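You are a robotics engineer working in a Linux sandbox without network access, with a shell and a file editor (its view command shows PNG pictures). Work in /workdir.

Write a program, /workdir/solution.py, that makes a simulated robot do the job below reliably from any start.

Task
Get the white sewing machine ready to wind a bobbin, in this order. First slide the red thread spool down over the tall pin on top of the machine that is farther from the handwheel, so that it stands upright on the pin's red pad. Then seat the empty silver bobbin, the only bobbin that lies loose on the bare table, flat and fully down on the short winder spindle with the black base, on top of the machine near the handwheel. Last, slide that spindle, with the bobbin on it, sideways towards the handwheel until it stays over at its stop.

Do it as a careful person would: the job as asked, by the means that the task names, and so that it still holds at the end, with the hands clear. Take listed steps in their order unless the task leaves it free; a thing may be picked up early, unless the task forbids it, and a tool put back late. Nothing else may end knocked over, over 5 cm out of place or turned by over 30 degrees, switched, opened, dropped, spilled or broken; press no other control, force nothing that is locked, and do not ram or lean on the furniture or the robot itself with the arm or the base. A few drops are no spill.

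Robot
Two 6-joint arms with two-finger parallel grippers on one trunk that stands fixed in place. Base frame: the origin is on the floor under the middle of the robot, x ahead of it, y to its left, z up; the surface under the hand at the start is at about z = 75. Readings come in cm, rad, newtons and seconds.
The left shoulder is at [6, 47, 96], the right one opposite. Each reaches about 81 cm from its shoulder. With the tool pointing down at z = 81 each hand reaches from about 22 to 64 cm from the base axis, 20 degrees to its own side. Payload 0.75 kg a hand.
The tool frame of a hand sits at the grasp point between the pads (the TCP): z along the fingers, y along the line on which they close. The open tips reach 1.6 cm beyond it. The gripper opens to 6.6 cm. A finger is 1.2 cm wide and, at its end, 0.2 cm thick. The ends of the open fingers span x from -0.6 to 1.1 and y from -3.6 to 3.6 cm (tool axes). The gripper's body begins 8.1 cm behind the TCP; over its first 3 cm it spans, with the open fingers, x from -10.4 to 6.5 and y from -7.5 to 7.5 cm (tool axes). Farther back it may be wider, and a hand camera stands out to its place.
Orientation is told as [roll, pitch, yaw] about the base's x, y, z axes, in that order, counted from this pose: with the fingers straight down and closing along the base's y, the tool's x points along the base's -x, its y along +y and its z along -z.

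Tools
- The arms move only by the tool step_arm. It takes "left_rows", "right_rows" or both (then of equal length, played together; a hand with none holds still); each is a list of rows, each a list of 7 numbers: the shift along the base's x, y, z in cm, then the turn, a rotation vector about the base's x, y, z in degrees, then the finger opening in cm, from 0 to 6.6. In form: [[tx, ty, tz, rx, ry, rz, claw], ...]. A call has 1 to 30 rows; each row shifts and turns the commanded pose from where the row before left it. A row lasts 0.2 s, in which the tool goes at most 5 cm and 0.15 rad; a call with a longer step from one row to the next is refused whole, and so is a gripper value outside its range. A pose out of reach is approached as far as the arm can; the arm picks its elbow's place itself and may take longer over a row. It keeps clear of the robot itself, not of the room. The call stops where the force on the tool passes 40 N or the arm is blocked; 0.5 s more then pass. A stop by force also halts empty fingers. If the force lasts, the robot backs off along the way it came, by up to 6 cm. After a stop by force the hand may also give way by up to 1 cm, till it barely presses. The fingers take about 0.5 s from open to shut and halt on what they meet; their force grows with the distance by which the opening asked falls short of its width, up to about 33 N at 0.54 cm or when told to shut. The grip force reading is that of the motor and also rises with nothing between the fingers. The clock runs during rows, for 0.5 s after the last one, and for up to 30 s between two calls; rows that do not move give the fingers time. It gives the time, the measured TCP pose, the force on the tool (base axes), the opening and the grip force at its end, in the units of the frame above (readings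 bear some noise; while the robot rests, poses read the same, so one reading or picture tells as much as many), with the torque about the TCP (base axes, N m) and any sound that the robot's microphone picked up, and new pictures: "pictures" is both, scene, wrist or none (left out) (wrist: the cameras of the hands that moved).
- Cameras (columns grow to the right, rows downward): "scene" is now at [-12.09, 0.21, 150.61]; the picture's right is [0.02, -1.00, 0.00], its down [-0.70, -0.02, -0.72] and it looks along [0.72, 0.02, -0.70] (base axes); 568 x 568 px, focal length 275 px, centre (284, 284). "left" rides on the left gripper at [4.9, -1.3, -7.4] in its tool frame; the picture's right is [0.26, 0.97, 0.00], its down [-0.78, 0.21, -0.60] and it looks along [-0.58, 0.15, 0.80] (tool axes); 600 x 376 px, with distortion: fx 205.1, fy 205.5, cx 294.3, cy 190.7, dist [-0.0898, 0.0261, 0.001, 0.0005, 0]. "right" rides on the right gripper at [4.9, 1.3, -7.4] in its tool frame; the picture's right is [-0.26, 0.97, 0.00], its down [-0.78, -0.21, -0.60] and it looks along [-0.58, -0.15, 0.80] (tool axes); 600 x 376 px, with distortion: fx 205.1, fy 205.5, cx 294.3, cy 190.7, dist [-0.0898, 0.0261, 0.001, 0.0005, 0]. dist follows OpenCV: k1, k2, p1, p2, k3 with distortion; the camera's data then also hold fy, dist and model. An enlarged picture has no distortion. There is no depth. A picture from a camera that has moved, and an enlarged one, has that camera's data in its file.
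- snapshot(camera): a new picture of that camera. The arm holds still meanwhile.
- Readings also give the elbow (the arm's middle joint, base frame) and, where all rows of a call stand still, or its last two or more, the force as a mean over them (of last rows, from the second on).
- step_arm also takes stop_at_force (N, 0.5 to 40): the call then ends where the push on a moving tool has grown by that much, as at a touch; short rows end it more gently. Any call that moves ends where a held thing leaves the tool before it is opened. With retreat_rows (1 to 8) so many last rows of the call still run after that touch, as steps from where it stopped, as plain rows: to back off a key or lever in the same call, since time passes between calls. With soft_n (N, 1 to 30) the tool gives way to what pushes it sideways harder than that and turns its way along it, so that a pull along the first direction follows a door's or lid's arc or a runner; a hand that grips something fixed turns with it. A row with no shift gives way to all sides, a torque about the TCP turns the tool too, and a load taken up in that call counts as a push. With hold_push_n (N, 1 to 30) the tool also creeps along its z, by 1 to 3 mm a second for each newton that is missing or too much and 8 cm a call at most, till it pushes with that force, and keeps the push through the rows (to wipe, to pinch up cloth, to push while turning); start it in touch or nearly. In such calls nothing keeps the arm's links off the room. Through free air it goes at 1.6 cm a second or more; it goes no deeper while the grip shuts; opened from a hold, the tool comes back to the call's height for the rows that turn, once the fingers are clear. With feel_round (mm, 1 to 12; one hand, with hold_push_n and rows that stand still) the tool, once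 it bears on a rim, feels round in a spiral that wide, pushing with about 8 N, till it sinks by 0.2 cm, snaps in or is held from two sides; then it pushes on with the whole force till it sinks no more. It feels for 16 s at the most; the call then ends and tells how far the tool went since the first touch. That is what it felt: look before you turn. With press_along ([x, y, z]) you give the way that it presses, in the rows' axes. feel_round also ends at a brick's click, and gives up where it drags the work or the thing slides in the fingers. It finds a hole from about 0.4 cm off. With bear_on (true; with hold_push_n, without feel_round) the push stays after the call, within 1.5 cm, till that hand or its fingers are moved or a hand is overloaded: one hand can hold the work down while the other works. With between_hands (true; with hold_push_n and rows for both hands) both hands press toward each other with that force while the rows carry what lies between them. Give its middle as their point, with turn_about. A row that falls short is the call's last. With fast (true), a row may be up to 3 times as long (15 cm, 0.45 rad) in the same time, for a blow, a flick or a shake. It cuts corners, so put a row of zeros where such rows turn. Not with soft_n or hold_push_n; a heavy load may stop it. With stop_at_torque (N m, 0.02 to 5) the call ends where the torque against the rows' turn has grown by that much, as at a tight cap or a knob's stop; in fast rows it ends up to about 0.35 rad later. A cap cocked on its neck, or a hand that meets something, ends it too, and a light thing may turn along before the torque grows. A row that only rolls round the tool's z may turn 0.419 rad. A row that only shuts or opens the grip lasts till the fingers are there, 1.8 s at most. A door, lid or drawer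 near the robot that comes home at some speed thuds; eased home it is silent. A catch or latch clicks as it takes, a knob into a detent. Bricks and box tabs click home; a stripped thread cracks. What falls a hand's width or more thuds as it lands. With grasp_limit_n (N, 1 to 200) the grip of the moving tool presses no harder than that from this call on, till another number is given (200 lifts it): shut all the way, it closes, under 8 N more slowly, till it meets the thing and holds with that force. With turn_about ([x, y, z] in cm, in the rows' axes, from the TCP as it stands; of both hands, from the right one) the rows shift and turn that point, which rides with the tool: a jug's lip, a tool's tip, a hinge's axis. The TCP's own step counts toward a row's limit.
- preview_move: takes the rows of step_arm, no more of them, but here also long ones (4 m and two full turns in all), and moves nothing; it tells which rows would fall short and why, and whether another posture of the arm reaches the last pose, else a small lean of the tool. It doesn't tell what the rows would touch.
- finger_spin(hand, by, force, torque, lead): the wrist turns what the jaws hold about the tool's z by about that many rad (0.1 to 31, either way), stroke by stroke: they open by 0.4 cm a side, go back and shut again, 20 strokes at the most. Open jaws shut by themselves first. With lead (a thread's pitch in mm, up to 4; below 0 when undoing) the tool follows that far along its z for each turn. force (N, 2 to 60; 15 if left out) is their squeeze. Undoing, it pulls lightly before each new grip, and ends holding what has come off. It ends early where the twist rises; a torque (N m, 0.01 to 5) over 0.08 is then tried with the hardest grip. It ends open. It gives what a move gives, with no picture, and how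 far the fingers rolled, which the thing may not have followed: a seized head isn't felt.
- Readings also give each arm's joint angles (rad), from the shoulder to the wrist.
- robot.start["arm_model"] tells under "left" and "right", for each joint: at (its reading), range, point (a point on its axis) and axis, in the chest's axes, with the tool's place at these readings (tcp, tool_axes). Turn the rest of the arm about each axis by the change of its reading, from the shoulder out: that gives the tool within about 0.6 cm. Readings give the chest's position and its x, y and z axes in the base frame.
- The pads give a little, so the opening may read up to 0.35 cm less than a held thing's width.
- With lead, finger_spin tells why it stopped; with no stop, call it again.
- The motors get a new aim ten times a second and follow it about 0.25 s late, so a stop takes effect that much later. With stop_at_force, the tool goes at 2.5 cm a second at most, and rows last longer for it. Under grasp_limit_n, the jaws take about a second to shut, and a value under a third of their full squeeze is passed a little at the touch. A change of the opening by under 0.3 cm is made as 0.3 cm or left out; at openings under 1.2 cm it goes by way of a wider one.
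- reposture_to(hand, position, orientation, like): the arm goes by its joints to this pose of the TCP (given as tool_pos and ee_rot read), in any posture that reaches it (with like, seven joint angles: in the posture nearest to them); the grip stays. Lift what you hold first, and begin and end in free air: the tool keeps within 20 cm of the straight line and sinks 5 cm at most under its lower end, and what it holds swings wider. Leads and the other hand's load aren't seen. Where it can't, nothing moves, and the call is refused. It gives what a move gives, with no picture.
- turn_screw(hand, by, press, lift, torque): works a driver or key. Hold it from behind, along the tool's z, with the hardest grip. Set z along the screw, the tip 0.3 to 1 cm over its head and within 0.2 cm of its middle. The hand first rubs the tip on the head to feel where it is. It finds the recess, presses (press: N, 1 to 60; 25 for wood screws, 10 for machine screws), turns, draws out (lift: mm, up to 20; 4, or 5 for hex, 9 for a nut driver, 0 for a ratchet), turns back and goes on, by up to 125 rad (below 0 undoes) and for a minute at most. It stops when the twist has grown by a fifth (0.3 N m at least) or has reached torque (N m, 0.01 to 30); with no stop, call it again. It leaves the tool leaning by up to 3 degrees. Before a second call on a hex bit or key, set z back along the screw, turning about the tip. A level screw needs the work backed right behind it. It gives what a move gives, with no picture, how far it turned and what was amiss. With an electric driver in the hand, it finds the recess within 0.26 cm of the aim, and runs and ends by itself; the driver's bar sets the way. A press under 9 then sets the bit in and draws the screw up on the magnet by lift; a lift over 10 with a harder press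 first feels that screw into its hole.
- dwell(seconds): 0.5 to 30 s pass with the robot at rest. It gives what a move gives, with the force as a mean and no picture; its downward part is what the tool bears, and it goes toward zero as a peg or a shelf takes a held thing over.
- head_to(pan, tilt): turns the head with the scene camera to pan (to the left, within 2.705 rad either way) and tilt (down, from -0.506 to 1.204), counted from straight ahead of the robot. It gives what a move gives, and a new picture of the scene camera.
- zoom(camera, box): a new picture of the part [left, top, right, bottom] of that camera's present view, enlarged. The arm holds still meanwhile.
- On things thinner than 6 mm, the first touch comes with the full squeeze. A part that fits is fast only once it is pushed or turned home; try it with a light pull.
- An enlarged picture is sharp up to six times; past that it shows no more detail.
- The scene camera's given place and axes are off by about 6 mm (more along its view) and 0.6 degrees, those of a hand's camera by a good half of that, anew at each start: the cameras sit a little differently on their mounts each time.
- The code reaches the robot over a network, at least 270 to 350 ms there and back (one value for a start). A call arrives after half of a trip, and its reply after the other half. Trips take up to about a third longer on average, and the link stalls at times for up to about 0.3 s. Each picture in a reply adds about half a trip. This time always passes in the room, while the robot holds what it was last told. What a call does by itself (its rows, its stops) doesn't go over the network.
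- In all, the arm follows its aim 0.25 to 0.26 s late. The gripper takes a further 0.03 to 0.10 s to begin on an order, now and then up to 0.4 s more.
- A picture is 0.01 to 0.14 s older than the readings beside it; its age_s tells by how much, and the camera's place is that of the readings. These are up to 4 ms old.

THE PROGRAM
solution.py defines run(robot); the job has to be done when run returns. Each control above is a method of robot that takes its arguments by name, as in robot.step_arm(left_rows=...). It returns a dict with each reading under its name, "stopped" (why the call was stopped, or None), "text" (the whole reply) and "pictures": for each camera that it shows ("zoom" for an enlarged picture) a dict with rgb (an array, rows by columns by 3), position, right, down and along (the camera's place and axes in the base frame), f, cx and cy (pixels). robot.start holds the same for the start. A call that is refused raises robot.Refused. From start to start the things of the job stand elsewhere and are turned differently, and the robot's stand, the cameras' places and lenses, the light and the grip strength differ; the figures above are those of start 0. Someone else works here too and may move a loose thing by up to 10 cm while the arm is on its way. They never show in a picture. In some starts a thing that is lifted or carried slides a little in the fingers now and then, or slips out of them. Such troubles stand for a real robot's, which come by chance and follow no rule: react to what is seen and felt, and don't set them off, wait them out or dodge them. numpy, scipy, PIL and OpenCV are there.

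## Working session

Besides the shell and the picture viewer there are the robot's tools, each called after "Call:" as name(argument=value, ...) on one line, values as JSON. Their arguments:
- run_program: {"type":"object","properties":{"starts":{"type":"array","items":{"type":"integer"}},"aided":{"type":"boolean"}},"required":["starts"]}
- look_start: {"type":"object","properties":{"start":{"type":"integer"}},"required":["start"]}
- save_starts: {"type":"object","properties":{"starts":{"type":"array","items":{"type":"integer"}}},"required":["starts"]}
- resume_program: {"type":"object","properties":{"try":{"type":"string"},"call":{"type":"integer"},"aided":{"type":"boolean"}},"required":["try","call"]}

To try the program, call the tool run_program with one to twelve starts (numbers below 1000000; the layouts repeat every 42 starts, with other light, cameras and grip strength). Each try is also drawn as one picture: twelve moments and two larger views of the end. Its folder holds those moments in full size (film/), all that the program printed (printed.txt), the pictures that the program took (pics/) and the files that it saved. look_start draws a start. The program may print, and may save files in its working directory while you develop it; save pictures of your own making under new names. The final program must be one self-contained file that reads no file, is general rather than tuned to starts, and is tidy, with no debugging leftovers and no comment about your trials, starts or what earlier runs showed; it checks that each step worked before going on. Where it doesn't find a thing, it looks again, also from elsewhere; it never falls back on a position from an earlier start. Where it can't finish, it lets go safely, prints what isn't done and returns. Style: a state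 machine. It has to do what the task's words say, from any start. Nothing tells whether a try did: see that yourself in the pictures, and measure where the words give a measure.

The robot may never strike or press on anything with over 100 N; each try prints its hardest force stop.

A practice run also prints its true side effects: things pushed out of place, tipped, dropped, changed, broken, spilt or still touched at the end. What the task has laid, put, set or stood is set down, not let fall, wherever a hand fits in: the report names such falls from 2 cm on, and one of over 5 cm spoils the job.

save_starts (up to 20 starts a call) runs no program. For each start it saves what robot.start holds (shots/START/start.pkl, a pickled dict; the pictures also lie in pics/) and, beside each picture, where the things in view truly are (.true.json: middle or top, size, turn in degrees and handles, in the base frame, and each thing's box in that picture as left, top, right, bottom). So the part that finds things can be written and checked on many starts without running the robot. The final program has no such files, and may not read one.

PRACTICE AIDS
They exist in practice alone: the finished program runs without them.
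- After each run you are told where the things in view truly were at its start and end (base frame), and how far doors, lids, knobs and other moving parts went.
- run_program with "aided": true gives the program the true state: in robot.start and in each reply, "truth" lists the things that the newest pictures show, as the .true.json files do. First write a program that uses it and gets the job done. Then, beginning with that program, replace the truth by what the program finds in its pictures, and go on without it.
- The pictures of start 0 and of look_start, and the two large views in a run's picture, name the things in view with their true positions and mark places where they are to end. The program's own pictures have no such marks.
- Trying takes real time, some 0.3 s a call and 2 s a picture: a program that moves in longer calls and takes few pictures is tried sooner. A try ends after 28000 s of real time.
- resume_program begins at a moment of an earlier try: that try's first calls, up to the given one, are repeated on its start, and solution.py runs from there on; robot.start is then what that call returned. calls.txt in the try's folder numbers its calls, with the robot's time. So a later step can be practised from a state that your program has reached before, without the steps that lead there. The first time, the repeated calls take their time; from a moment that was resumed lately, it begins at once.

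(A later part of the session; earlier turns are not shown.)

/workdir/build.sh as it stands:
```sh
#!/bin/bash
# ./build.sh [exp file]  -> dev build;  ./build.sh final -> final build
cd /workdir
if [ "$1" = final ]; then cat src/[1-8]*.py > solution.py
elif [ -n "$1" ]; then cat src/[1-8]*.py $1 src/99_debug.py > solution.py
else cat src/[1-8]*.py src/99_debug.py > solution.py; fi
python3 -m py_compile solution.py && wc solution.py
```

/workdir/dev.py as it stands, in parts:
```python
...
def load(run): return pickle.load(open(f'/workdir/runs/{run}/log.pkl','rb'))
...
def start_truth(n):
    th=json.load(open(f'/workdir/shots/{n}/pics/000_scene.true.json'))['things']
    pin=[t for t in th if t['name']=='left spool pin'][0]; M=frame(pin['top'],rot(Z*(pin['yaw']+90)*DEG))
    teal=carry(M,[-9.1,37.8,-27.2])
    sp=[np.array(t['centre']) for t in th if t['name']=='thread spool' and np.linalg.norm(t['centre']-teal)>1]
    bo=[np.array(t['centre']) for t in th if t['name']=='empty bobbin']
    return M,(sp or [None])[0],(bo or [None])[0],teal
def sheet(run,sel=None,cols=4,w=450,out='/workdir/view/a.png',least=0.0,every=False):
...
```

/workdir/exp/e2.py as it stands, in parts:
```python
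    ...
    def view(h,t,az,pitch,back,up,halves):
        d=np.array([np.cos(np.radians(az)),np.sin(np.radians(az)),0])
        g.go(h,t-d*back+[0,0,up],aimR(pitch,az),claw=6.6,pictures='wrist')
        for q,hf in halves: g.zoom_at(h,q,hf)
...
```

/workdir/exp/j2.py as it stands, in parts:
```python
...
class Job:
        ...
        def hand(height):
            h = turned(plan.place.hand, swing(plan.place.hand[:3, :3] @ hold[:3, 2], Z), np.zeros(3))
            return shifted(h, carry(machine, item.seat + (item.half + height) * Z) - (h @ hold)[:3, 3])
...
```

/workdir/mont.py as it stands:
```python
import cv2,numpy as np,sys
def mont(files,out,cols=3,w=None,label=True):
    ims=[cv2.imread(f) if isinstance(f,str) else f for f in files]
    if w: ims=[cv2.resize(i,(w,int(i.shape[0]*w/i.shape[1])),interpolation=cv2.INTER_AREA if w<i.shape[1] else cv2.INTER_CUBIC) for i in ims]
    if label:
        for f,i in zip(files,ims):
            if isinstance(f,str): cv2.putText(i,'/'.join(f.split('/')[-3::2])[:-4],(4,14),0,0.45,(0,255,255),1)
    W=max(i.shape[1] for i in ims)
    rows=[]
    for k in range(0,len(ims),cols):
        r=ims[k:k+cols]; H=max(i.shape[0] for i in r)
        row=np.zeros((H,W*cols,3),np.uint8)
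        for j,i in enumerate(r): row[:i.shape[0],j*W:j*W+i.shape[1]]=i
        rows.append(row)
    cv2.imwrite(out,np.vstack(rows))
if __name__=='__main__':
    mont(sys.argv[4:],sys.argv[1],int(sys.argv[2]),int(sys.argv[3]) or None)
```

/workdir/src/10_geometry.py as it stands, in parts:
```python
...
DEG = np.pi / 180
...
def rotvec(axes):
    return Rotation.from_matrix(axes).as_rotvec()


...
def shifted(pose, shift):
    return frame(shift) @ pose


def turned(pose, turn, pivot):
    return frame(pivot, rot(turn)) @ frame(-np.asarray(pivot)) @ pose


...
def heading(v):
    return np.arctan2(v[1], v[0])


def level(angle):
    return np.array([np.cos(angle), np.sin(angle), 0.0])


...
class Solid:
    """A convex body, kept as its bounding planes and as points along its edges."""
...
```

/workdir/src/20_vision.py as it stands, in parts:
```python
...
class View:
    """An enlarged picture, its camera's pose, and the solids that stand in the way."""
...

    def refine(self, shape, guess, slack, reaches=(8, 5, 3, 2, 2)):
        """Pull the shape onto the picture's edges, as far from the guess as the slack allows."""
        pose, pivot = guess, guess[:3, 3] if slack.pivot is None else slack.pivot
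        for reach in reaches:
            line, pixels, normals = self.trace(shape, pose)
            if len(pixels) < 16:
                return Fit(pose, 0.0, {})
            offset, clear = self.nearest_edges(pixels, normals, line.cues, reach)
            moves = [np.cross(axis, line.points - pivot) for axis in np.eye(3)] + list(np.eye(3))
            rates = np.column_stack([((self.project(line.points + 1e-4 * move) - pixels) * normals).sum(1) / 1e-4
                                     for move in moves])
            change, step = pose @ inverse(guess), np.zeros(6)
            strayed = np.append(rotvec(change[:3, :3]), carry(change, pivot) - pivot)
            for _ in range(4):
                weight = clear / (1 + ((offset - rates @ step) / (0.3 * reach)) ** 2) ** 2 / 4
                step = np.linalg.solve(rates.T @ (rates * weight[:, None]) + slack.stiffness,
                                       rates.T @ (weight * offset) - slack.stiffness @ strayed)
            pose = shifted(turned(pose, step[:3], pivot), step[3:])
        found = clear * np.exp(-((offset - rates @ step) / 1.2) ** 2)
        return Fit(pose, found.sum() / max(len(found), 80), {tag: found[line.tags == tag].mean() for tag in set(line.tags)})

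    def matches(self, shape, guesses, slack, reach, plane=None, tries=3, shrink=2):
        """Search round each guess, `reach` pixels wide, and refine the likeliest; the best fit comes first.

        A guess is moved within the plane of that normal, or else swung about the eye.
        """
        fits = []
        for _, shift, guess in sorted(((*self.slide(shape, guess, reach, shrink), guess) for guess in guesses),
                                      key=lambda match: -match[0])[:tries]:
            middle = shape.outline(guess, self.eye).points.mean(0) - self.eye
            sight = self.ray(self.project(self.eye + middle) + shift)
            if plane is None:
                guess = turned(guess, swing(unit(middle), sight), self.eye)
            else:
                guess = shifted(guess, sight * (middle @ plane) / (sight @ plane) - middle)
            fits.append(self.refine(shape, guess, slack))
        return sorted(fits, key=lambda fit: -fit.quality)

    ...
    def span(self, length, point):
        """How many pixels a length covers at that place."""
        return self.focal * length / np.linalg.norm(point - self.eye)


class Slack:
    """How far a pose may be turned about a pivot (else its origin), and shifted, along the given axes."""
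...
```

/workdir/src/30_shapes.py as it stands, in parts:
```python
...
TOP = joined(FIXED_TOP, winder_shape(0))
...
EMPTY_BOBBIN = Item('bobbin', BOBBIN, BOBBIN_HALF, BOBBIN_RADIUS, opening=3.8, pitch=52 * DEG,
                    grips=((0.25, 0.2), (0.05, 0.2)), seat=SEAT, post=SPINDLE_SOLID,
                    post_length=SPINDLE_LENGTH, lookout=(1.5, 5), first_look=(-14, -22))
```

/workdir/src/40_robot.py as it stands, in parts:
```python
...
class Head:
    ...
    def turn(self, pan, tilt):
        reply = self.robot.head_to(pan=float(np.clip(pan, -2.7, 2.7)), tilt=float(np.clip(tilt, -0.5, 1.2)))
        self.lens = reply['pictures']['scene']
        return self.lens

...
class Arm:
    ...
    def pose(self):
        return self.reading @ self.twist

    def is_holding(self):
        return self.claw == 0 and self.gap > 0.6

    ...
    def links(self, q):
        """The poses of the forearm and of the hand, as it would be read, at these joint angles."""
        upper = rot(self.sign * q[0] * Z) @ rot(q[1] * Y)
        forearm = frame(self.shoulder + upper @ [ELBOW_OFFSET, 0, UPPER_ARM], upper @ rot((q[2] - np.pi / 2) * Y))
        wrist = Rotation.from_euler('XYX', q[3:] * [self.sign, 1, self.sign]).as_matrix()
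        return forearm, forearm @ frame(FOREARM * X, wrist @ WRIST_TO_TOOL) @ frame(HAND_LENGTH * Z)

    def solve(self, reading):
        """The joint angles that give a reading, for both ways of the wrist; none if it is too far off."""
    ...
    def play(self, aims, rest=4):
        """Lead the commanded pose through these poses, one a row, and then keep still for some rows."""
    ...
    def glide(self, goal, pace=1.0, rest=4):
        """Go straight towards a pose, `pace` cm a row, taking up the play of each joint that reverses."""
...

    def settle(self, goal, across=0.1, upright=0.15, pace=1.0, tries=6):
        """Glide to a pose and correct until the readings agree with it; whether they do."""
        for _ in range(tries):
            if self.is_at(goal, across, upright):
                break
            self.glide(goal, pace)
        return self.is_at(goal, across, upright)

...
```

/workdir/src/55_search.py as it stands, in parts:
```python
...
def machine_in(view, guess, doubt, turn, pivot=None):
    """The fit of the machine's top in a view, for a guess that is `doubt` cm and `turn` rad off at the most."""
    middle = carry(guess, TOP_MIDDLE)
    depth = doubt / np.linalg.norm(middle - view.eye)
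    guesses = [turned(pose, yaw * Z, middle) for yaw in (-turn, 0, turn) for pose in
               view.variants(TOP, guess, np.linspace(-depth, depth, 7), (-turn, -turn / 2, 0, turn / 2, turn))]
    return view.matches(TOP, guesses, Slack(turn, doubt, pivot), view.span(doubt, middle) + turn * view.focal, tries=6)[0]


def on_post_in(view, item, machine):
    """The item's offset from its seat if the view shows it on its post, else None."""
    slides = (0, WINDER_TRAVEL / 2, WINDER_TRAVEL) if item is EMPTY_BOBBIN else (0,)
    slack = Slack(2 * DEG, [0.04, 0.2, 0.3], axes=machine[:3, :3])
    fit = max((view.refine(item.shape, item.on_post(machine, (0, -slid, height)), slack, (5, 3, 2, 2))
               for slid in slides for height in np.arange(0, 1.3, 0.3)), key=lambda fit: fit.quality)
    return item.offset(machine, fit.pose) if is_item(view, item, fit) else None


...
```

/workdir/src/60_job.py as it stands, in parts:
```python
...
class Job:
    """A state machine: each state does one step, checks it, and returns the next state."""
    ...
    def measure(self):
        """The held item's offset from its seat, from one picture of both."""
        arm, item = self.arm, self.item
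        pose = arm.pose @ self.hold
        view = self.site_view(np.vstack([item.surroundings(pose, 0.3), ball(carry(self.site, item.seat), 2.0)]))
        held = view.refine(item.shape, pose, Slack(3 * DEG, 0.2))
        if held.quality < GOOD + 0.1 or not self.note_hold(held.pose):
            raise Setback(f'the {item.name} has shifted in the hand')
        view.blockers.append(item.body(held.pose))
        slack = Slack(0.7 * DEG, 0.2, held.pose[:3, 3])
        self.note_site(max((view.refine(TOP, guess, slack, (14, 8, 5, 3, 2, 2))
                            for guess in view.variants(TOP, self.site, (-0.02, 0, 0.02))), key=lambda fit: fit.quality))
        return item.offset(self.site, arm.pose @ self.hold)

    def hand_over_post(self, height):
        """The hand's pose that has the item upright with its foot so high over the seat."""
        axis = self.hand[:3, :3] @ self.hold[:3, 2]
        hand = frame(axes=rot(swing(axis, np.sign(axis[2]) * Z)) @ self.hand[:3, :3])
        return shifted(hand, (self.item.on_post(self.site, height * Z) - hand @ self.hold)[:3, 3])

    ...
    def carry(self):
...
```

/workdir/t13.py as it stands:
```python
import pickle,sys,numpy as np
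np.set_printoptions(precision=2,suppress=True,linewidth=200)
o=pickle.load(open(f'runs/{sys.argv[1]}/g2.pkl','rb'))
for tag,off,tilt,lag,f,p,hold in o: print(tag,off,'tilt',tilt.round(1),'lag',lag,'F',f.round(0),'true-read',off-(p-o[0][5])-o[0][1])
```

View /workdir/view/a.png

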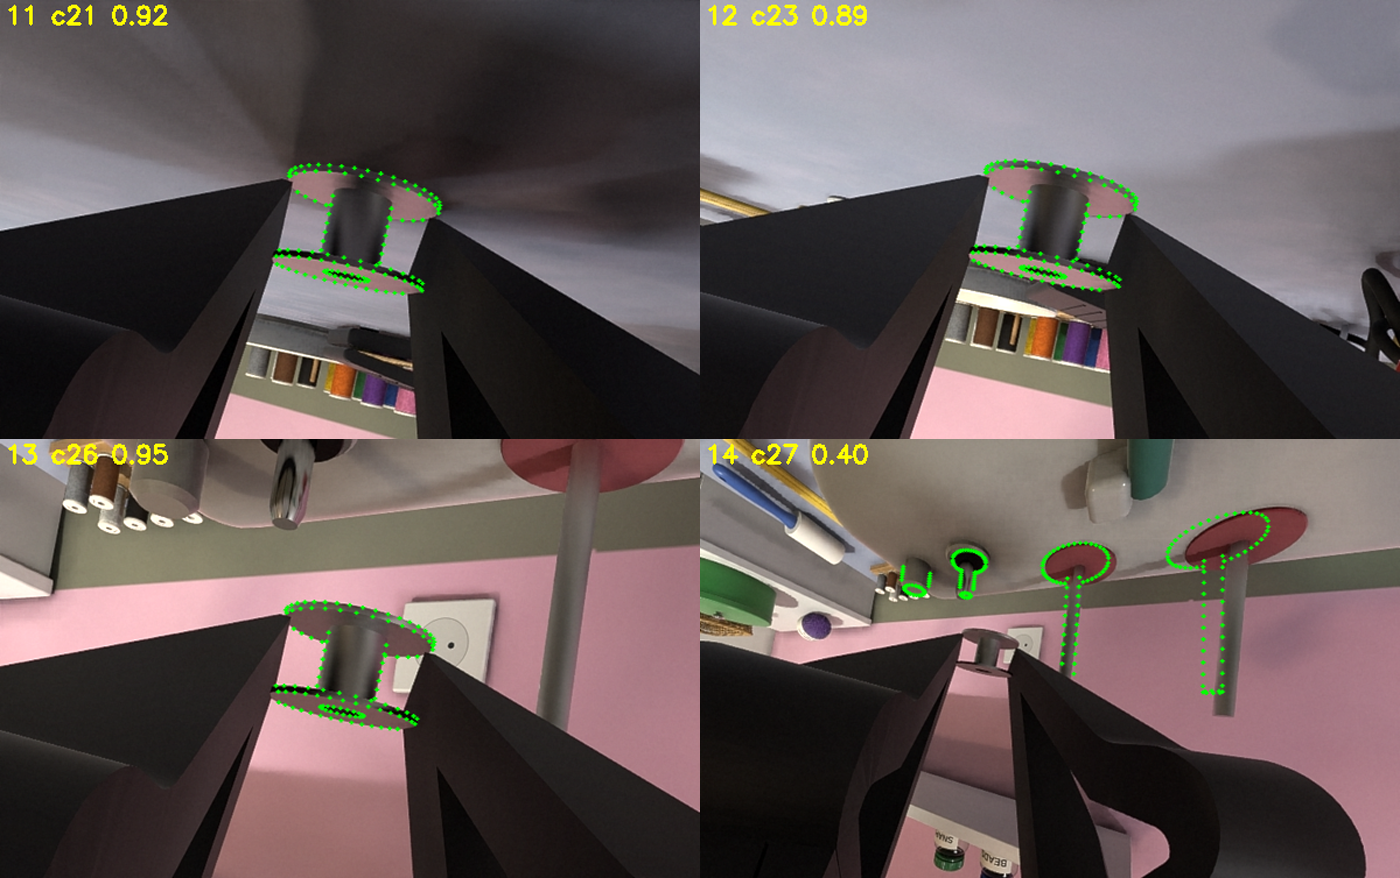

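```bash
cd /workdir && cat t9.py; python3 t9.py 023_start2 right 28 100 | cut -c1-190
```

```text
from dev import *
import sys
def series(run,side):
    L=load(run)['log']; n=int(run.split('start')[1])%42
    st=pickle.load(open(f'shots/{n}/start.pkl','rb')); arm=Arm(Fake(st),side)
    aim=arm.reading; out=[]
    for i,(name,kw,r) in enumerate(L):
        if name!='step_arm' or side+'_rows' not in kw: continue
        for row in kw[side+'_rows']:
            aim=frame(aim[:3,3]+row[:3],rot(np.array(row[3:6])*DEG)@aim[:3,:3])
        arm.take(r)
        if r['stopped']: aim=arm.reading
        near=lambda p:min(arm.solve(p),key=lambda q:abs(q-arm.joints).sum())
        out.append((i,near(aim),near(arm.reading),arm.place.copy(),np.array(r[side+'_force'])))
    return arm,out
if __name__=='__main__':
    arm,S=series(sys.argv[1],sys.argv[2]); a,b=int(sys.argv[3]),int(sys.argv[4])
    np.set_printoptions(precision=0,suppress=True,linewidth=200,formatter={'float':lambda x:f'{x:5.1f}'})
    for p,s in zip(S,S[1:]):
        if a<=s[0]<=b: print(s[0],'dcmd',(s[1]-p[1])*1e3,'dq',(s[2]-p[2])*1e3,'err',(s[2]-s[1])*1e3,'mm',(s[3]-p[3])*10)
    q=[s for s in S if s[0]<=b][-1][2]; print(q.round(2).tolist())
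    print(np.array([(arm.links(q+1e-3*e)[1]-arm.links(q)[1])[:3,3]*100 for e in np.eye(6)]).T)
29 dcmd [  4.5 -24.1  31.0   3.8 -26.4 -14.4] dq [  2.2   1.7  26.2   3.9 -23.4 -16.5] err [ -3.5  26.6  -0.9   6.7   1.9  -2.0] mm [  0.4   1.0  -9.1]
31 dcmd [ -7.7  -9.1  18.7   8.1 -12.9  -7.5] dq [  0.1  -0.6  14.0   1.2 -12.0  -0.9] err [  4.4  35.2  -5.6  -0.3   2.8   4.6] mm [  0.5  -0.2  -4.2]
33 dcmd [ -3.6  -8.9  17.8  12.6 -12.3 -16.1] dq [ -3.9  -6.3  22.5  17.6 -15.3 -22.6] err [  4.0  37.7  -1.0   4.8  -0.2  -1.9] mm [  0.0  -1.1  -2.4]
35 dcmd [ -0.0  11.1 -34.5 -11.6  24.0  18.1] dq [ -2.2  -1.6 -16.6  -7.6  14.3  10.3] err [  1.8  25.0  16.9   8.7  -9.9  -9.8] mm [  0.7  -1.3   5.7]
36 dcmd [  0.0  10.6 -22.9  -7.2  17.3  14.0] dq [ -2.3  -0.4 -22.1  -2.6  19.2  10.7] err [ -0.5  13.9  17.6  13.3  -8.0 -13.0] mm [  0.0  -0.7   7.3]
38 dcmd [  7.4   2.2  18.2  -4.9 -15.0   0.8] dq [  7.5   0.4   6.0 -13.6  -7.3  14.2] err [ -0.4  12.1   5.4   4.6  -0.3   0.4] mm [ -1.4   1.5  -3.3]
40 dcmd [ -3.1   2.7  11.6  11.6  -8.8 -16.3] dq [  0.1  -0.3   5.6   1.4  -7.3  -6.7] err [  2.8   9.1  -0.7  -5.6   1.2  10.0] mm [  0.5   0.2  -1.3]
42 dcmd [ -2.5   3.0   9.5  10.5  -4.9 -10.2] dq [ -2.2   1.0  11.9  12.6  -8.9 -16.6] err [  3.2   7.0   1.7  -3.5  -2.7   3.6] mm [  0.3   0.2  -3.4]
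44 dcmd [ -0.2   0.8   4.1   1.1  -0.7  -0.6] dq [ -3.2   1.0   7.0  11.1  -4.1  -4.3] err [  0.2   7.2   4.6   6.6  -6.1  -0.2] mm [  0.6  -0.3  -2.0]
46 dcmd [  5.5  -1.2   4.6  -8.5  -4.5  -0.9] dq [  1.1  -0.2   0.8  -3.5  -2.2  -1.6] err [ -4.3   8.3   0.8  11.6  -3.8  -1.0] mm [  0.1   0.1  -0.4]
48 dcmd [  2.1   1.3   4.6  -4.6  -1.9   3.9] dq [  1.6  -0.6  -0.1  -5.7  -1.6   6.0] err [ -4.7   6.3  -3.9  10.5  -3.5   1.2] mm [  0.0   0.1   0.0]
50 dcmd [  0.7   3.0   3.2  -0.8   2.9  -2.6] dq [  1.2  -3.9   7.8   0.0  -8.7  -3.9] err [ -4.3  -0.5   0.7  11.3 -15.0  -0.2] mm [ -0.2   0.0  -0.1]
52 dcmd [ -0.5   6.0  -8.2  -0.1   8.7   2.9] dq [  0.8   1.5  -7.1  -5.9  17.7   1.8] err [ -3.0  -5.0   1.7   5.4  -6.0  -1.2] mm [ -1.9  -0.7  -0.2]
54 dcmd [ -0.9   1.3   6.4   5.5  -9.4   3.6] dq [ -1.9   1.4   2.4  11.8  -6.2  -1.4] err [ -4.0  -4.9  -2.3  11.8  -2.8  -6.3] mm [  0.7   0.8  -0.1]
56 dcmd [  0.0   0.9 -32.9 -11.4  23.8  14.6] dq [  2.4   3.0 -13.2 -14.1  18.9  16.5] err [ -1.6  -2.7  17.4   9.0  -7.7  -4.3] mm [ -1.4  -0.4   0.5]
57 dcmd [ -0.0   1.9 -23.0  -7.0  17.5  13.8] dq [  0.4   0.5 -18.2  -6.3  14.6  10.1] err [ -1.2  -4.1  22.2   9.8 -10.6  -8.0] mm [ -0.3   0.0   5.2]
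58 dcmd [ -0.0   2.4 -23.9  -6.8  17.9  13.7] dq [ -0.1   3.9 -29.8  -8.4  21.5  16.8] err [ -1.3  -2.7  16.3   8.2  -7.0  -4.9] mm [  0.3   0.2   7.1]
60 dcmd [ -3.3 -26.0  50.2  18.9 -43.8 -32.6] dq [ -0.0   2.6  35.2   8.5 -37.9 -20.8] err [  2.0  25.9   1.3  -2.2  -1.0   6.9] mm [  2.6   1.0 -11.5]
62 dcmd [ -3.9 -10.9  23.4  17.6 -18.1 -24.0] dq [ -1.9  -7.0  22.0  20.3 -23.1 -25.3] err [  4.0  29.7  -0.2   0.5  -6.0   5.7] mm [  0.1   0.4  -0.8]
64 dcmd [  1.8   1.5 -15.0 -11.0  14.4  10.5] dq [  0.1  -2.0  -1.8  -6.7  11.8   2.1] err [  2.2  26.3  13.0   4.8  -8.6  -2.7] mm [ -1.4  -1.4   0.1]
66 dcmd [  1.2  -1.0  20.5   3.4 -15.8   1.5] dq [  0.2  -1.1   3.5   0.7  -5.4   2.4] err [  1.2  26.2  -3.9   2.2   1.8  -1.8] mm [  0.3   0.1  -0.2]
68 dcmd [  0.6   7.6   6.2   3.1  -5.3  -6.4] dq [  0.1  -5.8  13.9   7.0 -16.5  -5.7] err [  0.7  12.7   3.8   6.0  -9.4  -1.0] mm [  0.2   0.1  -0.1]
70 dcmd [  0.7  13.6 -19.3  -9.7  16.6   8.4] dq [ -0.0   1.3  -9.4  -8.1  20.4   1.8] err [ -0.1   0.5  13.7   7.6  -5.6  -7.6] mm [ -1.6  -1.2   0.4]
72 dcmd [  2.6   7.5  -3.7  -1.6 -11.3   6.6] dq [  2.4   5.0  -5.8  -5.6  -5.8   5.0] err [ -0.3  -2.1  11.6   3.6  -0.1  -9.2] mm [  1.4   1.6  -0.5]
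74 dcmd [ -7.6   1.1  17.6  12.2  -1.8  -7.7] dq [ -2.6   1.2  15.7  13.1 -11.9  -3.3] err [  4.7  -2.0   9.7   4.5 -10.2  -4.8] mm [  0.6  -0.1  -4.8]
76 dcmd [  0.0   1.2 -33.8 -11.5  23.9  18.1] dq [ -1.9   1.1 -22.9  -8.2  23.1  18.1] err [  2.9  -2.0  20.6   7.8 -11.0  -4.7] mm [  0.0  -1.0   5.8]
77 dcmd [ -0.0   1.9 -23.1  -7.2  17.4  14.0] dq [  0.1   2.0 -25.4  -8.0  16.6  14.2] err [  3.0  -1.9  18.3   7.0 -11.8  -4.6] mm [  0.4   0.3   6.9]
79 dcmd [  2.7  -6.7  20.7   5.8 -13.8 -21.6] dq [ -0.1  -0.1   4.8   5.6  -5.1 -14.9] err [  0.2   4.7   2.4   6.9  -3.1   2.1] mm [ -0.1   0.5  -0.9]
81 dcmd [  3.0  -5.5  14.4  -3.7  -9.5  -5.2] dq [  1.6   0.6  15.8  -2.3 -10.6  -6.5] err [ -1.1  10.9   3.9   8.3  -4.2   0.8] mm [ -0.1  -0.1  -6.1]
83 dcmd [  0.8  -5.7  14.8   6.4 -12.2  -7.9] dq [  1.2  -2.5   8.3   0.8 -10.4  -2.6] err [ -0.7  14.1  -2.7   2.7  -2.4   6.0] mm [  0.1   0.3  -0.9]
85 dcmd [ -1.2  -1.2   8.8   5.7  -4.6  -7.4] dq [ -0.7  -3.6   8.5   6.2  -8.5  -9.9] err [ -0.2  11.7  -3.1   3.2  -6.2   3.6] mm [  0.0  -0.1   0.0]
87 dcmd [ -0.2  10.1  -4.2  -3.1   8.5   5.7] dq [ -1.1  -0.8   1.3   3.6   2.9  -4.2] err [ -1.1   0.8   2.4   9.9 -11.9  -6.4] mm [ -0.5  -0.4   0.0]
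89 dcmd [  2.0   3.6   2.8  -4.7  -0.6   7.8] dq [ -0.1   0.7  -1.1   0.3   1.9   3.3] err [ -3.3  -2.2  -1.4  14.8  -9.4 -10.9] mm [ -0.1   0.0  -0.1]
91 dcmd [  1.9   2.2   2.1  -5.5  -1.1   3.6] dq [  0.2  -0.6   1.1  -0.1  -1.3   5.9] err [ -5.0  -4.9  -2.5  20.1  -9.6  -8.7] mm [  0.0   0.0   0.0]
93 dcmd [  0.0   4.4 -33.4  -8.0  20.6  13.6] dq [  2.7   6.9 -19.3 -17.5  23.5  13.7] err [ -2.4  -2.4  11.5  10.7  -6.7  -8.5] mm [ -1.0  -0.1   0.0]
94 dcmd [ -0.0   1.7 -22.8  -7.0  17.5  13.6] dq [  0.4   5.5 -19.4  -5.9  17.5  10.4] err [ -1.9   1.4  15.0  11.8  -6.7 -11.7] mm [ -0.2   0.4   2.5]
95 dcmd [ -0.0   2.3 -23.7  -6.7  17.9  13.6] dq [ -0.0   0.8 -21.9  -6.9  17.6  13.7] err [ -2.0  -0.2  16.8  11.6  -7.0 -11.6] mm [ -0.2  -0.2   6.2]
97 dcmd [ -7.1 -27.8  50.4  25.2 -43.6 -32.2] dq [  0.2   1.1  39.8  12.9 -40.0 -15.6] err [  5.3  28.6   6.2  -0.6  -3.4   5.0] mm [  1.8   1.1 -11.9]
99 dcmd [  0.0  14.1 -34.8 -11.1  24.3  17.8] dq [ -1.6  -1.1 -24.2  -2.7  14.1   5.8] err [  3.7  13.5  16.8   7.8 -13.5  -7.0] mm [  0.7   0.0   9.0]
[0.72, 0.4, 1.1, 0.6, 1.03, -0.79]
[[ -4.6   1.0  -0.8  -1.0  -1.6   0.0]
 [  3.8   0.9  -0.7   1.0  -0.7   0.0]
 [  0.0  -5.9  -4.1   1.0  -1.0   0.0]]
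```

```bash
cd /workdir && cat > t14.py <<'EOF'
from dev import *
import time
def view_of(v):
    return View(v['picture'],v['pose'],[Solid(n,o,np.zeros((1,3))) for n,o in v['blockers']])
def slack_of(f):
    s=Slack(1,1); s.pivot,s.stiffness=f['prior']; return s
if __name__=='__main__':
    V=load('023_start7')['views']; v=V[14]; view=view_of(v)
    for f in v['fits']:
        g=view.refine(TOP,f['guess'],slack_of(f),(32,20,12,8,5,3,2,2))
        print(round(f['quality'],2),round(g.quality,2),g.pose[:3,3],rotvec(g.pose[:3,:3])/DEG, f['guess'][:3,3],rotvec(f['guess'][:3,:3])/DEG)
    M=start_truth(7)[0]; print(M[:3,3],rotvec(M[:3,:3])/DEG)
    for f in V[0:4]:
        for x in f['fits'][:2]: print(round(x['quality'],2),x['pose'][:3,3],rotvec(x['pose'][:3,:3])/DEG)
EOF
python3 t14.py
```

```text
0.35 0.85 [ 54.628   7.445 104.64 ] [-2.998  0.775 -1.659] [ 56.445   6.658 103.483] [ -8.679   1.391 -10.767]
0.4 0.85 [ 54.623   7.444 104.644] [-2.966  0.76  -1.602] [ 56.155   6.831 103.655] [-6.764  0.868 -7.287]
0.3 0.56 [ 54.95    7.321 104.403] [-4.03   1.389 -3.31 ] [ 56.668   6.726 103.249] [-4.74   0.944 -3.849]
0.31 0.85 [ 54.619   7.444 104.646] [-2.939  0.735 -1.552] [ 56.021   6.906 104.095] [-2.961 -0.341 -5.387]
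0.38 0.85 [ 54.623   7.444 104.644] [-2.965  0.745 -1.6  ] [ 56.331   6.865 103.933] [-4.694 -0.127 -8.448]
0.4 0.85 [ 54.619   7.444 104.646] [-2.941  0.747 -1.555] [ 55.849   6.871 103.818] [-5.033  0.576 -4.23 ]
[ 55.1   8.2 104.6] [0. 0. 0.]
0.76 [ 0.567 -0.094 -0.374] [-0.048  0.017  0.16 ]
0.49 [ 0.612 -0.161 -0.521] [-0.011  0.007 -0.024]
0.82 [-0.444 -0.079  0.052] [ 0.079 -0.026 -0.21 ]
0.82 [-0.444 -0.079  0.05 ] [ 0.073 -0.021 -0.212]
0.92 [ 55.106   9.273 103.645] [ 0.194  0.723 -0.019]
0.92 [ 55.092   9.269 103.656] [ 0.112  0.72  -0.161]
```

```bash
cd /workdir && python3 - <<'EOF'
import re
p='src/20_vision.py'; s=open(p).read()
s=s.replace("def refine(self, shape, guess, slack, reaches=(8, 5, 3, 2, 2)):","def refine(self, shape, guess, slack, reach=8):")
s=s.replace("        for reach in reaches:\n","        for reach in [r for r in (32, 20, 13, 8, 5, 3, 2, 2) if r <= reach]:\n")
s=s.replace("def matches(self, shape, guesses, slack, reach, plane=None, tries=3, shrink=2):","def matches(self, shape, guesses, slack, reach, plane=None, tries=3, pulls=(8,), shrink=2):")
s=s.replace("            fits.append(self.refine(shape, guess, slack))","            fits += [self.refine(shape, guess, slack, pull) for pull in pulls]")
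open(p,'w').write(s)
p='src/55_search.py'; s=open(p).read()
s=s.replace("    return view.matches(TOP, guesses, Slack(turn, doubt, pivot), view.span(doubt, middle) + turn * view.focal, tries=6)[0]",
"    reach = view.span(doubt, middle) + turn * view.focal\n    return view.matches(TOP, guesses, Slack(turn, doubt, pivot), reach, tries=6, pulls=(8, 32))[0]")
s=s.replace("slack, (5, 3, 2, 2))","slack, 5)")
open(p,'w').write(s)
p='src/60_job.py'; s=open(p).read()
s=s.replace("slack, (14, 8, 5, 3, 2, 2))","slack, 13)")
open(p,'w').write(s)
p='src/40_robot.py'; s=open(p).read()
s=s.replace('''    def settle(self''','''    def nudge(self, shift, rows=2):
        """Add a small shift to the command. The shoulder, which sticks the most, is spared at the cost of a slight turn."""
        q = min(self.solve(self.aim), key=lambda q: abs(q - self.joints).sum())
        moves = [self.links(q + 1e-4 * joint)[1] for joint in np.eye(6)]
        shifts = np.column_stack([(move - self.aim)[:3, 3] for move in moves]) / 1e-4
        turns = np.column_stack([rotvec(move[:3, :3] @ self.aim[:3, :3].T) for move in moves]) / 1e-4
        ease = np.linalg.inv(np.diag([1, 40, 1, 3, 1, 1]) + 2 * turns.T @ turns)
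        step = ease @ shifts.T @ np.linalg.solve(shifts @ ease @ shifts.T, shift)
        self.play([self.links(q + step * (k + 1) / rows)[1] for k in range(rows)], 2)

    def settle(self''')
open(p,'w').write(s)
EOF
cat > exp/g3.py <<'EOF'


ITEM = EMPTY_BOBBIN
def experiment(self):
    arm, item, robot = self.arm, self.item, self.arm.robot
    out = []
    u = level(heading(self.hand[:3, 2])); t = np.cross(Z, u); A = np.array([u, t, Z])
    def show(tag):
        off = A @ self.site[:3, :3] @ self.measure() - item.post_length * Z
        tilt = (A @ (arm.pose @ self.hold)[:3, 2])[:2] / DEG
        out.append((tag, off, tilt, A @ (arm.reading - arm.aim)[:3, 3], A @ robot.last[arm.side + '_force'], A @ arm.place, self.hold))
        pickle.dump(out, open('g2.pkl', 'wb'))
        return off
    played = False
    for attempt, mode in enumerate('BCABCA'):
        way = dict(A=u, B=-u, C=t)[mode]; w = A @ way
        def over(gap):
            goal = shifted(self.hand_over_post(item.post_length + gap), 0.16 * way)
            return turned(goal, 6 * DEG * np.cross(Z, way), carry(goal @ self.hold, -item.half * Z))
        show((mode, 'up'))
        arm.settle(over(1.2), 0.2, 0.4, 0.5)
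        still, last, res = 0, 9, 'timeout'
        for step in range(25):
            off = show((mode, 'down', step))
            still = still + 1 if off[2] < 0.06 and last - off[2] < 0.05 else 0
            last = off[2]
            if still >= 2 or off[2] < -0.25: break
            err = (0.16 * w - off) * [1, 1, 0]
            drop = np.clip(0.4 * off[2] + 0.1, 0.2, 0.5) if np.linalg.norm(err) < 0.12 + 0.4 * max(off[2], 0) else 0.03
            arm.nudge(A.T @ (0.7 * err * (off[2] > 0.06) - drop * Z))
        for slide in range(8):
            if off[2] < -0.25: res = 'in'; break
            across = -off * [1, 1, 0]; across -= w * (across @ w)
            arm.nudge(A.T @ (-0.08 * w + 0.5 * across - 0.06 * Z))
            off = show((mode, 'slide', slide))
        print(mode, res, step, slide, off.round(2))
        if res == 'in' and not played:
            played = True
            arm.glide(turned(arm.pose, -6 * DEG * np.cross(Z, way), carry(arm.pose @ self.hold, -item.half * Z)), 0.3)
            for k in range(6):
                off = show(('deep', k))
                if off[2] < -0.7: break
                arm.nudge(-0.25 * Z)
            for d in (u, -u, t, -t):
                for k in range(4):
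                    arm.nudge(0.12 * d); show(('play', (A @ d).round(), k))
                arm.nudge(-0.48 * d); show(('back',))
        z = arm.place[2] - min(off[2], 0)
        while arm.place[2] < z + 0.6:
            arm.nudge(0.5 * Z)
Job.experiment = experiment
def inspect(self):
    self.item = ITEM
    return self.find
Job.inspect = inspect
_recover = Job.recover
Job.recover = lambda self: None if self.arm.is_holding() else _recover(self)
EOF
./build.sh exp/g3.py
```

```text
 1421  8465 68601 solution.py
```

Call:
run_program(starts=[2,7], aided=true)

```text
start 2: the program ran to its end; ended at 60 s after 32 calls; force stops 0; side effects: empty bobbin is still touched; picture: runs/024_start2/film.png
truly, at the start (base frame, cm): thread spool middle [33.9, 42.1, 77.4], turned -85.0 degrees; left spool pin top [45.1, 8.2, 104.6], turned -90.0 degrees; empty bobbin middle [32.2, -15.2, 75.6], turned -66.0 degrees; winder bobbin seat top [43.3, -0.4, 104.9], turned -90.0 degrees; tension dial middle [40.3, 26.4, 99.0], turned to 60.0 degrees (shut 0.0, open 160.0); take-up lever middle [39.6, 23.9, 98.6], slid to -0.0 (shut -5.0, open 3.0); carrying handle middle [39.6, 12.5, 105.0], turned to -0.0 degrees (shut 0.0, open 90.0); thread spool middle [36.0, 46.0, 77.4], turned -90.0 degrees; tailors chalk middle [28.3, -45.0, 75.3], turned -90.0 degrees; hemmer foot middle [41.5, 23.9, 83.3], turned -98.0 degrees; extension table middle [42.0, 24.5, 79.9], turned -90.0 degrees; button middle [46.5, -41.5, 75.2], turned -60.0 degrees; button middle [44.0, -35.5, 75.2], turned -30.0 degrees
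truly, at the end (base frame, cm): thread spool middle [33.9, 42.1, 77.4], turned -85.0 degrees; left spool pin top [45.1, 8.2, 104.6], turned -90.0 degrees; empty bobbin middle [43.0, -0.6, 108.0], turned -136.0 degrees; winder bobbin seat top [43.3, -0.4, 104.9], turned -90.0 degrees; bobbin winder middle [43.3, -0.4, 104.6], slid to 0.0 (shut 0.0, open 0.8); winder spindle middle [43.3, -0.4, 105.3], turned to -7.3 degrees (shut 0.0, open 360.0); length dial middle [37.9, 0.7, 99.3], turned to 110.0 degrees (shut 0.0, open 220.0); handwheel middle [43.3, -7.1, 99.0], turned to -0.0 degrees (shut 0.0, open 360.0); carrying handle middle [39.6, 12.5, 105.0], turned to -0.0 degrees (shut 0.0, open 90.0); pattern dial middle [36.7, 0.7, 90.0], turned to 0.0 degrees (shut 0.0, open 280.0); sewing machine middle [42.0, 13.0, 92.4], turned -90.0 degrees; reverse lever middle [36.9, 0.7, 85.2], slid to -0.0 (shut 0.0, open 1.1); take-up lever middle [39.6, 23.9, 98.6], slid to -0.0 (shut -5.0, open 3.0); tension dial middle [40.3, 26.4, 99.0], turned to 60.0 degrees (shut 0.0, open 160.0); sewing machine cord middle [55.1, -11.0, 80.3]; hemmer foot middle [41.5, 23.9, 83.3], turned -98.0 degrees
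truly, parts that move: tension dial turns from 0 (shut) to 160 (open) degrees: 60 at the start, 60 to 60 on the way, 60 at the end; take-up lever slides from -50 (shut) to 30 (open) mm: -0 at the start, -0 to -0 on the way, -0 at the end; carrying handle turns from 0 (shut) to 90 (open) degrees: -0 at the start, -0 to -0 on the way, -0 at the end; bobbin winder slides from 0 (shut) to 8 (open) mm: 0 at the start, 0 to 0 on the way, 0 at the end; power switch turns from -12 (shut) to 12 (open) degrees: -12 at the start, -12 to -12 on the way, -12 at the end; handwheel turns from 0 (shut) to 360 (open) degrees: -0 at the start, -0 to -0 on the way, -0 at the end; reverse lever slides from 0 (shut) to 11 (open) mm: -0 at the start, -0 to -0 on the way, -0 at the end; pattern dial turns from 0 (shut) to 280 (open) degrees: 0 at the start, 0 to 0 on the way, 0 at the end
experiment: the machine's top can't be made out
Not done: the red spool on its pin; the bobbin on the winder; the winder over at its stop

start 7: the program ran to its end; ended at 231 s after 161 calls; force stops 0; side effects: empty bobbin is still touched; picture: runs/024_start7/film.png
truly, at the start (base frame, cm): thread spool middle [30.9, 33.2, 77.4], turned -13.0 degrees; left spool pin top [55.1, 8.2, 104.6], turned -90.0 degrees; empty bobbin middle [36.6, -10.1, 75.6], turned -159.0 degrees; winder bobbin seat top [53.3, -0.4, 104.9], turned -90.0 degrees; tension dial middle [50.3, 26.4, 99.0], turned to 60.0 degrees (shut 0.0, open 160.0); carrying handle middle [49.6, 12.5, 105.0], turned to -0.0 degrees (shut 0.0, open 90.0); tailors chalk middle [38.3, -45.0, 75.3], turned -90.0 degrees; thread spool middle [46.0, 46.0, 77.4], turned -90.0 degrees
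truly, at the end (base frame, cm): thread spool middle [30.9, 33.2, 77.4], turned -13.0 degrees; left spool pin top [55.1, 8.2, 104.6], turned -90.0 degrees; empty bobbin middle [53.3, -1.0, 106.4], turned -101.0 degrees; winder bobbin seat top [53.3, -1.0, 104.9], turned -90.0 degrees; bobbin winder middle [53.3, -1.0, 104.6], slid to 0.65 (shut 0.0, open 0.8); winder spindle middle [53.3, -1.0, 105.3], turned to -20.9 degrees (shut 0.0, open 360.0); length dial middle [47.9, 0.7, 99.3], turned to 110.0 degrees (shut 0.0, open 220.0); handwheel middle [53.3, -7.1, 99.0], turned to -0.5 degrees (shut 0.0, open 360.0); carrying handle middle [49.6, 12.5, 105.0], turned to -0.0 degrees (shut 0.0, open 90.0); pattern dial middle [46.7, 0.7, 90.0], turned to 0.0 degrees (shut 0.0, open 280.0); sewing machine middle [52.0, 13.0, 92.4], turned -90.0 degrees; reverse lever middle [46.9, 0.7, 85.2], slid to -0.0 (shut 0.0, open 1.1); tension dial middle [50.3, 26.4, 99.0], turned to 60.0 degrees (shut 0.0, open 160.0); power switch middle [50.5, -6.4, 79.7], turned to -12.0 degrees (shut -12.0, open 12.0); sewing machine cord middle [65.1, -11.0, 80.3]; bobbin middle [68.1, -1.2, 76.0], turned 65.0 degrees
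truly, parts that move: tension dial turns from 0 (shut) to 160 (open) degrees: 60 at the start, 60 to 60 on the way, 60 at the end; carrying handle turns from 0 (shut) to 90 (open) degrees: -0 at the start, -0 to -0 on the way, -0 at the end; bobbin winder slides from 0 (shut) to 8 (open) mm: 0 at the start, 0 to 6.5 on the way, 6.5 at the end; pattern dial turns from 0 (shut) to 280 (open) degrees: 0 at the start, 0 to 0 on the way, 0 at the end; length dial turns from 0 (shut) to 220 (open) degrees: 110 at the start, 110 to 110 on the way, 110 at the end; reverse lever slides from 0 (shut) to 11 (open) mm: -0 at the start, -0 to -0 on the way, -0 at the end; handwheel turns from 0 (shut) to 360 (open) degrees: -0 at the start, -0.5 to -0 on the way, -0.5 at the end; power switch turns from -12 (shut) to 12 (open) degrees: -12 at the start, -12 to -12 on the way, -12 at the end
grasp: the bobbin isn't where it was
B timeout 12 7 [ 0.24 -0.1   0.18]
C timeout 7 7 [-0.01 -0.01 -0.18]
A in 5 1 [-0.01  0.   -0.36]
experiment: the machine's top can't be made out
Not done: the red spool on its pin; the bobbin on the winder; the winder over at its stop
```

```bash
cd /workdir && sed -i "s/,'true-read',off-(p-o\[0\]\[5\])-o\[0\]\[1\]/,'hold',(np.degrees(np.arccos(min(1,hold[:3,2]@o[0][6][:3,2])))).round(1)/" t13.py && python3 t13.py 024_start2; python3 t13.py 024_start7; python3 - <<'EOF'
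from dev import *
V=load('024_start2')['views']; print(len(V)); sheet('024_start2',range(len(V)-4,len(V)),2,700,every=True)
EOF
```

```text
('B', 'up') [-0.06 -0.01  2.38] tilt [0.2 0. ] lag [-0.11  0.18 -0.57] F [-14.  13.  -8.] hold 0.0
('B', 'up') [-0.18 -0.18  2.99] tilt [-0.2  0.2] lag [-0.27  0.19 -0.83] F [-23.   3.  -6.] hold 0.0
('B', 'down', 0) [ 0.03 -0.1   1.32] tilt [-6.2  0.2] lag [ 0.65 -0.28 -3.06] F [26. -4.  4.] hold 0.0
('B', 'down', 1) [-0.16 -0.03  0.79] tilt [-6.   0.2] lag [ 0.61 -0.26 -3.09] F [26. -4.  4.] hold 0.1
('B', 'down', 2) [-0.22 -0.02  0.59] tilt [-5.9  0.3] lag [ 0.56 -0.28 -2.87] F [25. -4.  5.] hold 0.1
('B', 'down', 3) [-0.26 -0.02  0.51] tilt [-5.7  0.7] lag [ 0.5  -0.29 -2.61] F [21. -3.  4.] hold 0.1
('B', 'down', 4) [-0.32 -0.02  0.18] tilt [-5.6  0.7] lag [ 0.36 -0.28 -2.66] F [20. -3.  5.] hold 0.1
('B', 'down', 5) [-0.28 -0.01  0.27] tilt [-5.8  0.6] lag [ 0.27 -0.27 -2.36] F [ 9. -2.  2.] hold 0.1
('B', 'down', 6) [-0.17  0.    0.47] tilt [-6.5  0.5] lag [ 0.29 -0.28 -1.94] F [14. -1.  4.] hold 0.1
('B', 'down', 7) [-0.18  0.08  0.19] tilt [-6.6  0.5] lag [ 0.24 -0.19 -1.94] F [15. -3.  4.] hold 0.1
('B', 'down', 8) [-0.18  0.15  0.12] tilt [-6.6  0.5] lag [ 0.24 -0.04 -1.79] F [15. -1.  4.] hold 0.1
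('B', 'down', 9) [-0.15  0.11  0.11] tilt [-6.9  0.5] lag [ 0.25  0.05 -1.61] F [14. -1.  5.] hold 0.1
('B', 'down', 10) [-0.18 -0.11  0.05] tilt [-6.8  1. ] lag [ 0.22 -0.1  -1.49] F [3. 0. 0.] hold 0.1
('B', 'down', 11) [-0.2  -0.11  0.01] tilt [-6.8  1. ] lag [ 0.21 -0.1  -1.34] F [15. -2.  7.] hold 0.1
('B', 'down', 12) [-0.19 -0.12  0.01] tilt [-6.9  1. ] lag [ 0.21 -0.1  -1.14] F [11. -2.  5.] hold 0.1
('B', 'slide', 0) [-0.12 -0.06  0.02] tilt [-7.2  0.8] lag [ 0.18 -0.09 -1.07] F [ 6. -1.  4.] hold 0.1
('B', 'slide', 1) [-0.12 -0.06  0.01] tilt [-7.2  0.8] lag [ 0.1  -0.12 -1.03] F [2. 1. 0.] hold 0.1
('B', 'slide', 2) [-0.12 -0.06  0.01] tilt [-7.2  0.8] lag [ 0.03 -0.14 -0.97] F [-4.  1.  1.] hold 0.1
('B', 'slide', 3) [ 0.08 -0.08  0.31] tilt [-8.2  0.9] lag [ 0.12 -0.18 -0.61] F [-1. -1.  4.] hold 0.1
('B', 'slide', 4) [ 0.11 -0.09  0.27] tilt [-8.4  0.9] lag [ 0.06 -0.23 -0.59] F [ 6. -2.  7.] hold 0.1
('B', 'slide', 5) [ 0.11 -0.08  0.2 ] tilt [-8.3  1. ] lag [-0.05 -0.26 -0.59] F [-7. -0.  2.] hold 0.1
('B', 'slide', 6) [ 0.24 -0.11  0.27] tilt [-8.9  1.2] lag [ 0.01 -0.25 -0.45] F [ 6. -1.  7.] hold 0.1
('B', 'slide', 7) [ 0.24 -0.1   0.18] tilt [-8.9  1.2] lag [-0.08 -0.33 -0.49] F [-2.  1.  4.] hold 0.1
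('C', 'up') [0.37 0.31 1.02] tilt [-9.1  0.8] lag [ 0.06  0.01 -1.67] F [-8.  3. -3.] hold 0.1
('C', 'down', 0) [-0.06  0.21  1.13] tilt [0.2 6.2] lag [ 0.27 -0.29 -1.62] F [17. -3.  6.] hold 0.1
('C', 'down', 1) [-0.12  0.25  0.46] tilt [0.6 6.2] lag [ 0.21 -0.21 -1.78] F [18. -2.  6.] hold 0.0
('C', 'down', 2) [-0.04  0.25  0.51] tilt [0.3 6.2] lag [ 0.19 -0.13 -1.46] F [15. -1.  7.] hold 0.1
('C', 'down', 3) [0.03 0.27 0.57] tilt [-0.  6.] lag [ 0.19 -0.04 -1.11] F [12. -0.  6.] hold 0.1
('C', 'down', 4) [0.02 0.25 0.15] tilt [0.1 6. ] lag [ 0.22  0.03 -1.21] F [12. -0.  7.] hold 0.1
('C', 'down', 5) [ 0.02  0.19 -0.02] tilt [0. 6.] lag [ 0.22  0.01 -1.2 ] F [17. -0.  9.] hold 0.1
('C', 'down', 6) [ 0.08  0.17 -0.02] tilt [-0.4  6. ] lag [ 0.26 -0.   -1.01] F [21. -1. 11.] hold 0.1
('C', 'down', 7) [ 0.08  0.16 -0.01] tilt [-0.6  6.1] lag [ 0.26 -0.01 -0.81] F [21. -2. 11.] hold 0.0
('C', 'slide', 0) [ 0.03  0.15 -0.02] tilt [-0.4  6.1] lag [ 0.25  0.07 -0.76] F [6. 1. 3.] hold 0.0
('C', 'slide', 1) [ 0.01  0.14 -0.02] tilt [-0.3  6. ] lag [ 0.24  0.14 -0.69] F [12.  0.  7.] hold 0.0
('C', 'slide', 2) [-0.01  0.13 -0.02] tilt [-0.6  6. ] lag [ 0.22  0.21 -0.61] F [24. -1. 13.] hold 0.0
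('C', 'slide', 3) [-0.04  0.12 -0.02] tilt [-0.6  6. ] lag [ 0.18  0.28 -0.55] F [13.  0.  7.] hold 0.1
('C', 'slide', 4) [-0.05  0.09 -0.01] tilt [-0.6  5.8] lag [ 0.16  0.32 -0.5 ] F [10.  1.  6.] hold 0.1
('C', 'slide', 5) [-0.06  0.09 -0.01] tilt [-0.6  5.7] lag [ 0.13  0.39 -0.44] F [6. 2. 5.] hold 0.1
('C', 'slide', 6) [-0.   -0.   -0.13] tilt [-0.8  6. ] lag [ 0.12  0.4  -0.49] F [14.  1.  8.] hold 0.1
('C', 'slide', 7) [-0.01 -0.01 -0.18] tilt [-0.8  5.9] lag [ 0.12  0.46 -0.48] F [8. 2. 5.] hold 0.2
('A', 'up') [-0.1  -0.46  0.8 ] tilt [-1.   6.2] lag [ 0.09 -0.02 -2.01] F [-14.   2. -10.] hold 1.2
('A', 'down', 0) [0.14 0.07 0.8 ] tilt [5.8 0.3] lag [ 0.67 -0.26 -3.31] F [33. -4. 10.] hold 1.3
('A', 'down', 1) [0.11 0.09 0.82] tilt [5.7 0.2] lag [ 0.62 -0.19 -2.88] F [16. -2.  2.] hold 1.3
('A', 'down', 2) [0.11 0.09 0.35] tilt [5.9 0. ] lag [ 0.6  -0.12 -2.94] F [27. -2.  6.] hold 1.3
('A', 'down', 3) [0.1  0.09 0.03] tilt [6. 0.] lag [ 0.57 -0.05 -3.01] F [31. -3.  8.] hold 1.3
('A', 'down', 4) [ 0.06  0.02 -0.  ] tilt [6.1 0.2] lag [ 0.53 -0.12 -2.84] F [25. -2.  6.] hold 1.3
('A', 'down', 5) [ 0.02  0.01 -0.01] tilt [6.2 0.3] lag [ 0.5  -0.12 -2.65] F [28. -2.  7.] hold 1.3
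('A', 'slide', 0) [-0.01  0.   -0.36] tilt [6.5 0.3] lag [ 0.54 -0.11 -2.93] F [32. -3.  9.] hold 1.3
('deep', 0) [ 0.04 -0.01 -0.55] tilt [1.4 0. ] lag [ 0.54  0.06 -3.1 ] F [30. -2.  7.] hold 1.3
('deep', 1) [ 0.03 -0.01 -0.56] tilt [1.2 0.1] lag [ 0.55  0.07 -2.88] F [27. -3.  7.] hold 1.3
('deep', 2) [ 0.   -0.01 -0.92] tilt [1.1 0. ] lag [ 0.5   0.09 -2.97] F [30. -2.  7.] hold 1.3
('play', array([ 1., -0.,  0.]), 0) [ 0.06 -0.01 -0.86] tilt [0.9 0.1] lag [ 0.41  0.1  -2.9 ] F [24. -2.  6.] hold 1.4
('play', array([ 1., -0.,  0.]), 1) [ 0.04 -0.01 -0.81] tilt [0.9 0.2] lag [ 0.27  0.1  -2.86] F [ 2. -0. -2.] hold 1.3
('play', array([ 1., -0.,  0.]), 2) [ 0.12 -0.01 -0.73] tilt [0.6 0.2] lag [ 0.22  0.12 -2.77] F [11. -1.  6.] hold 1.3
17
```

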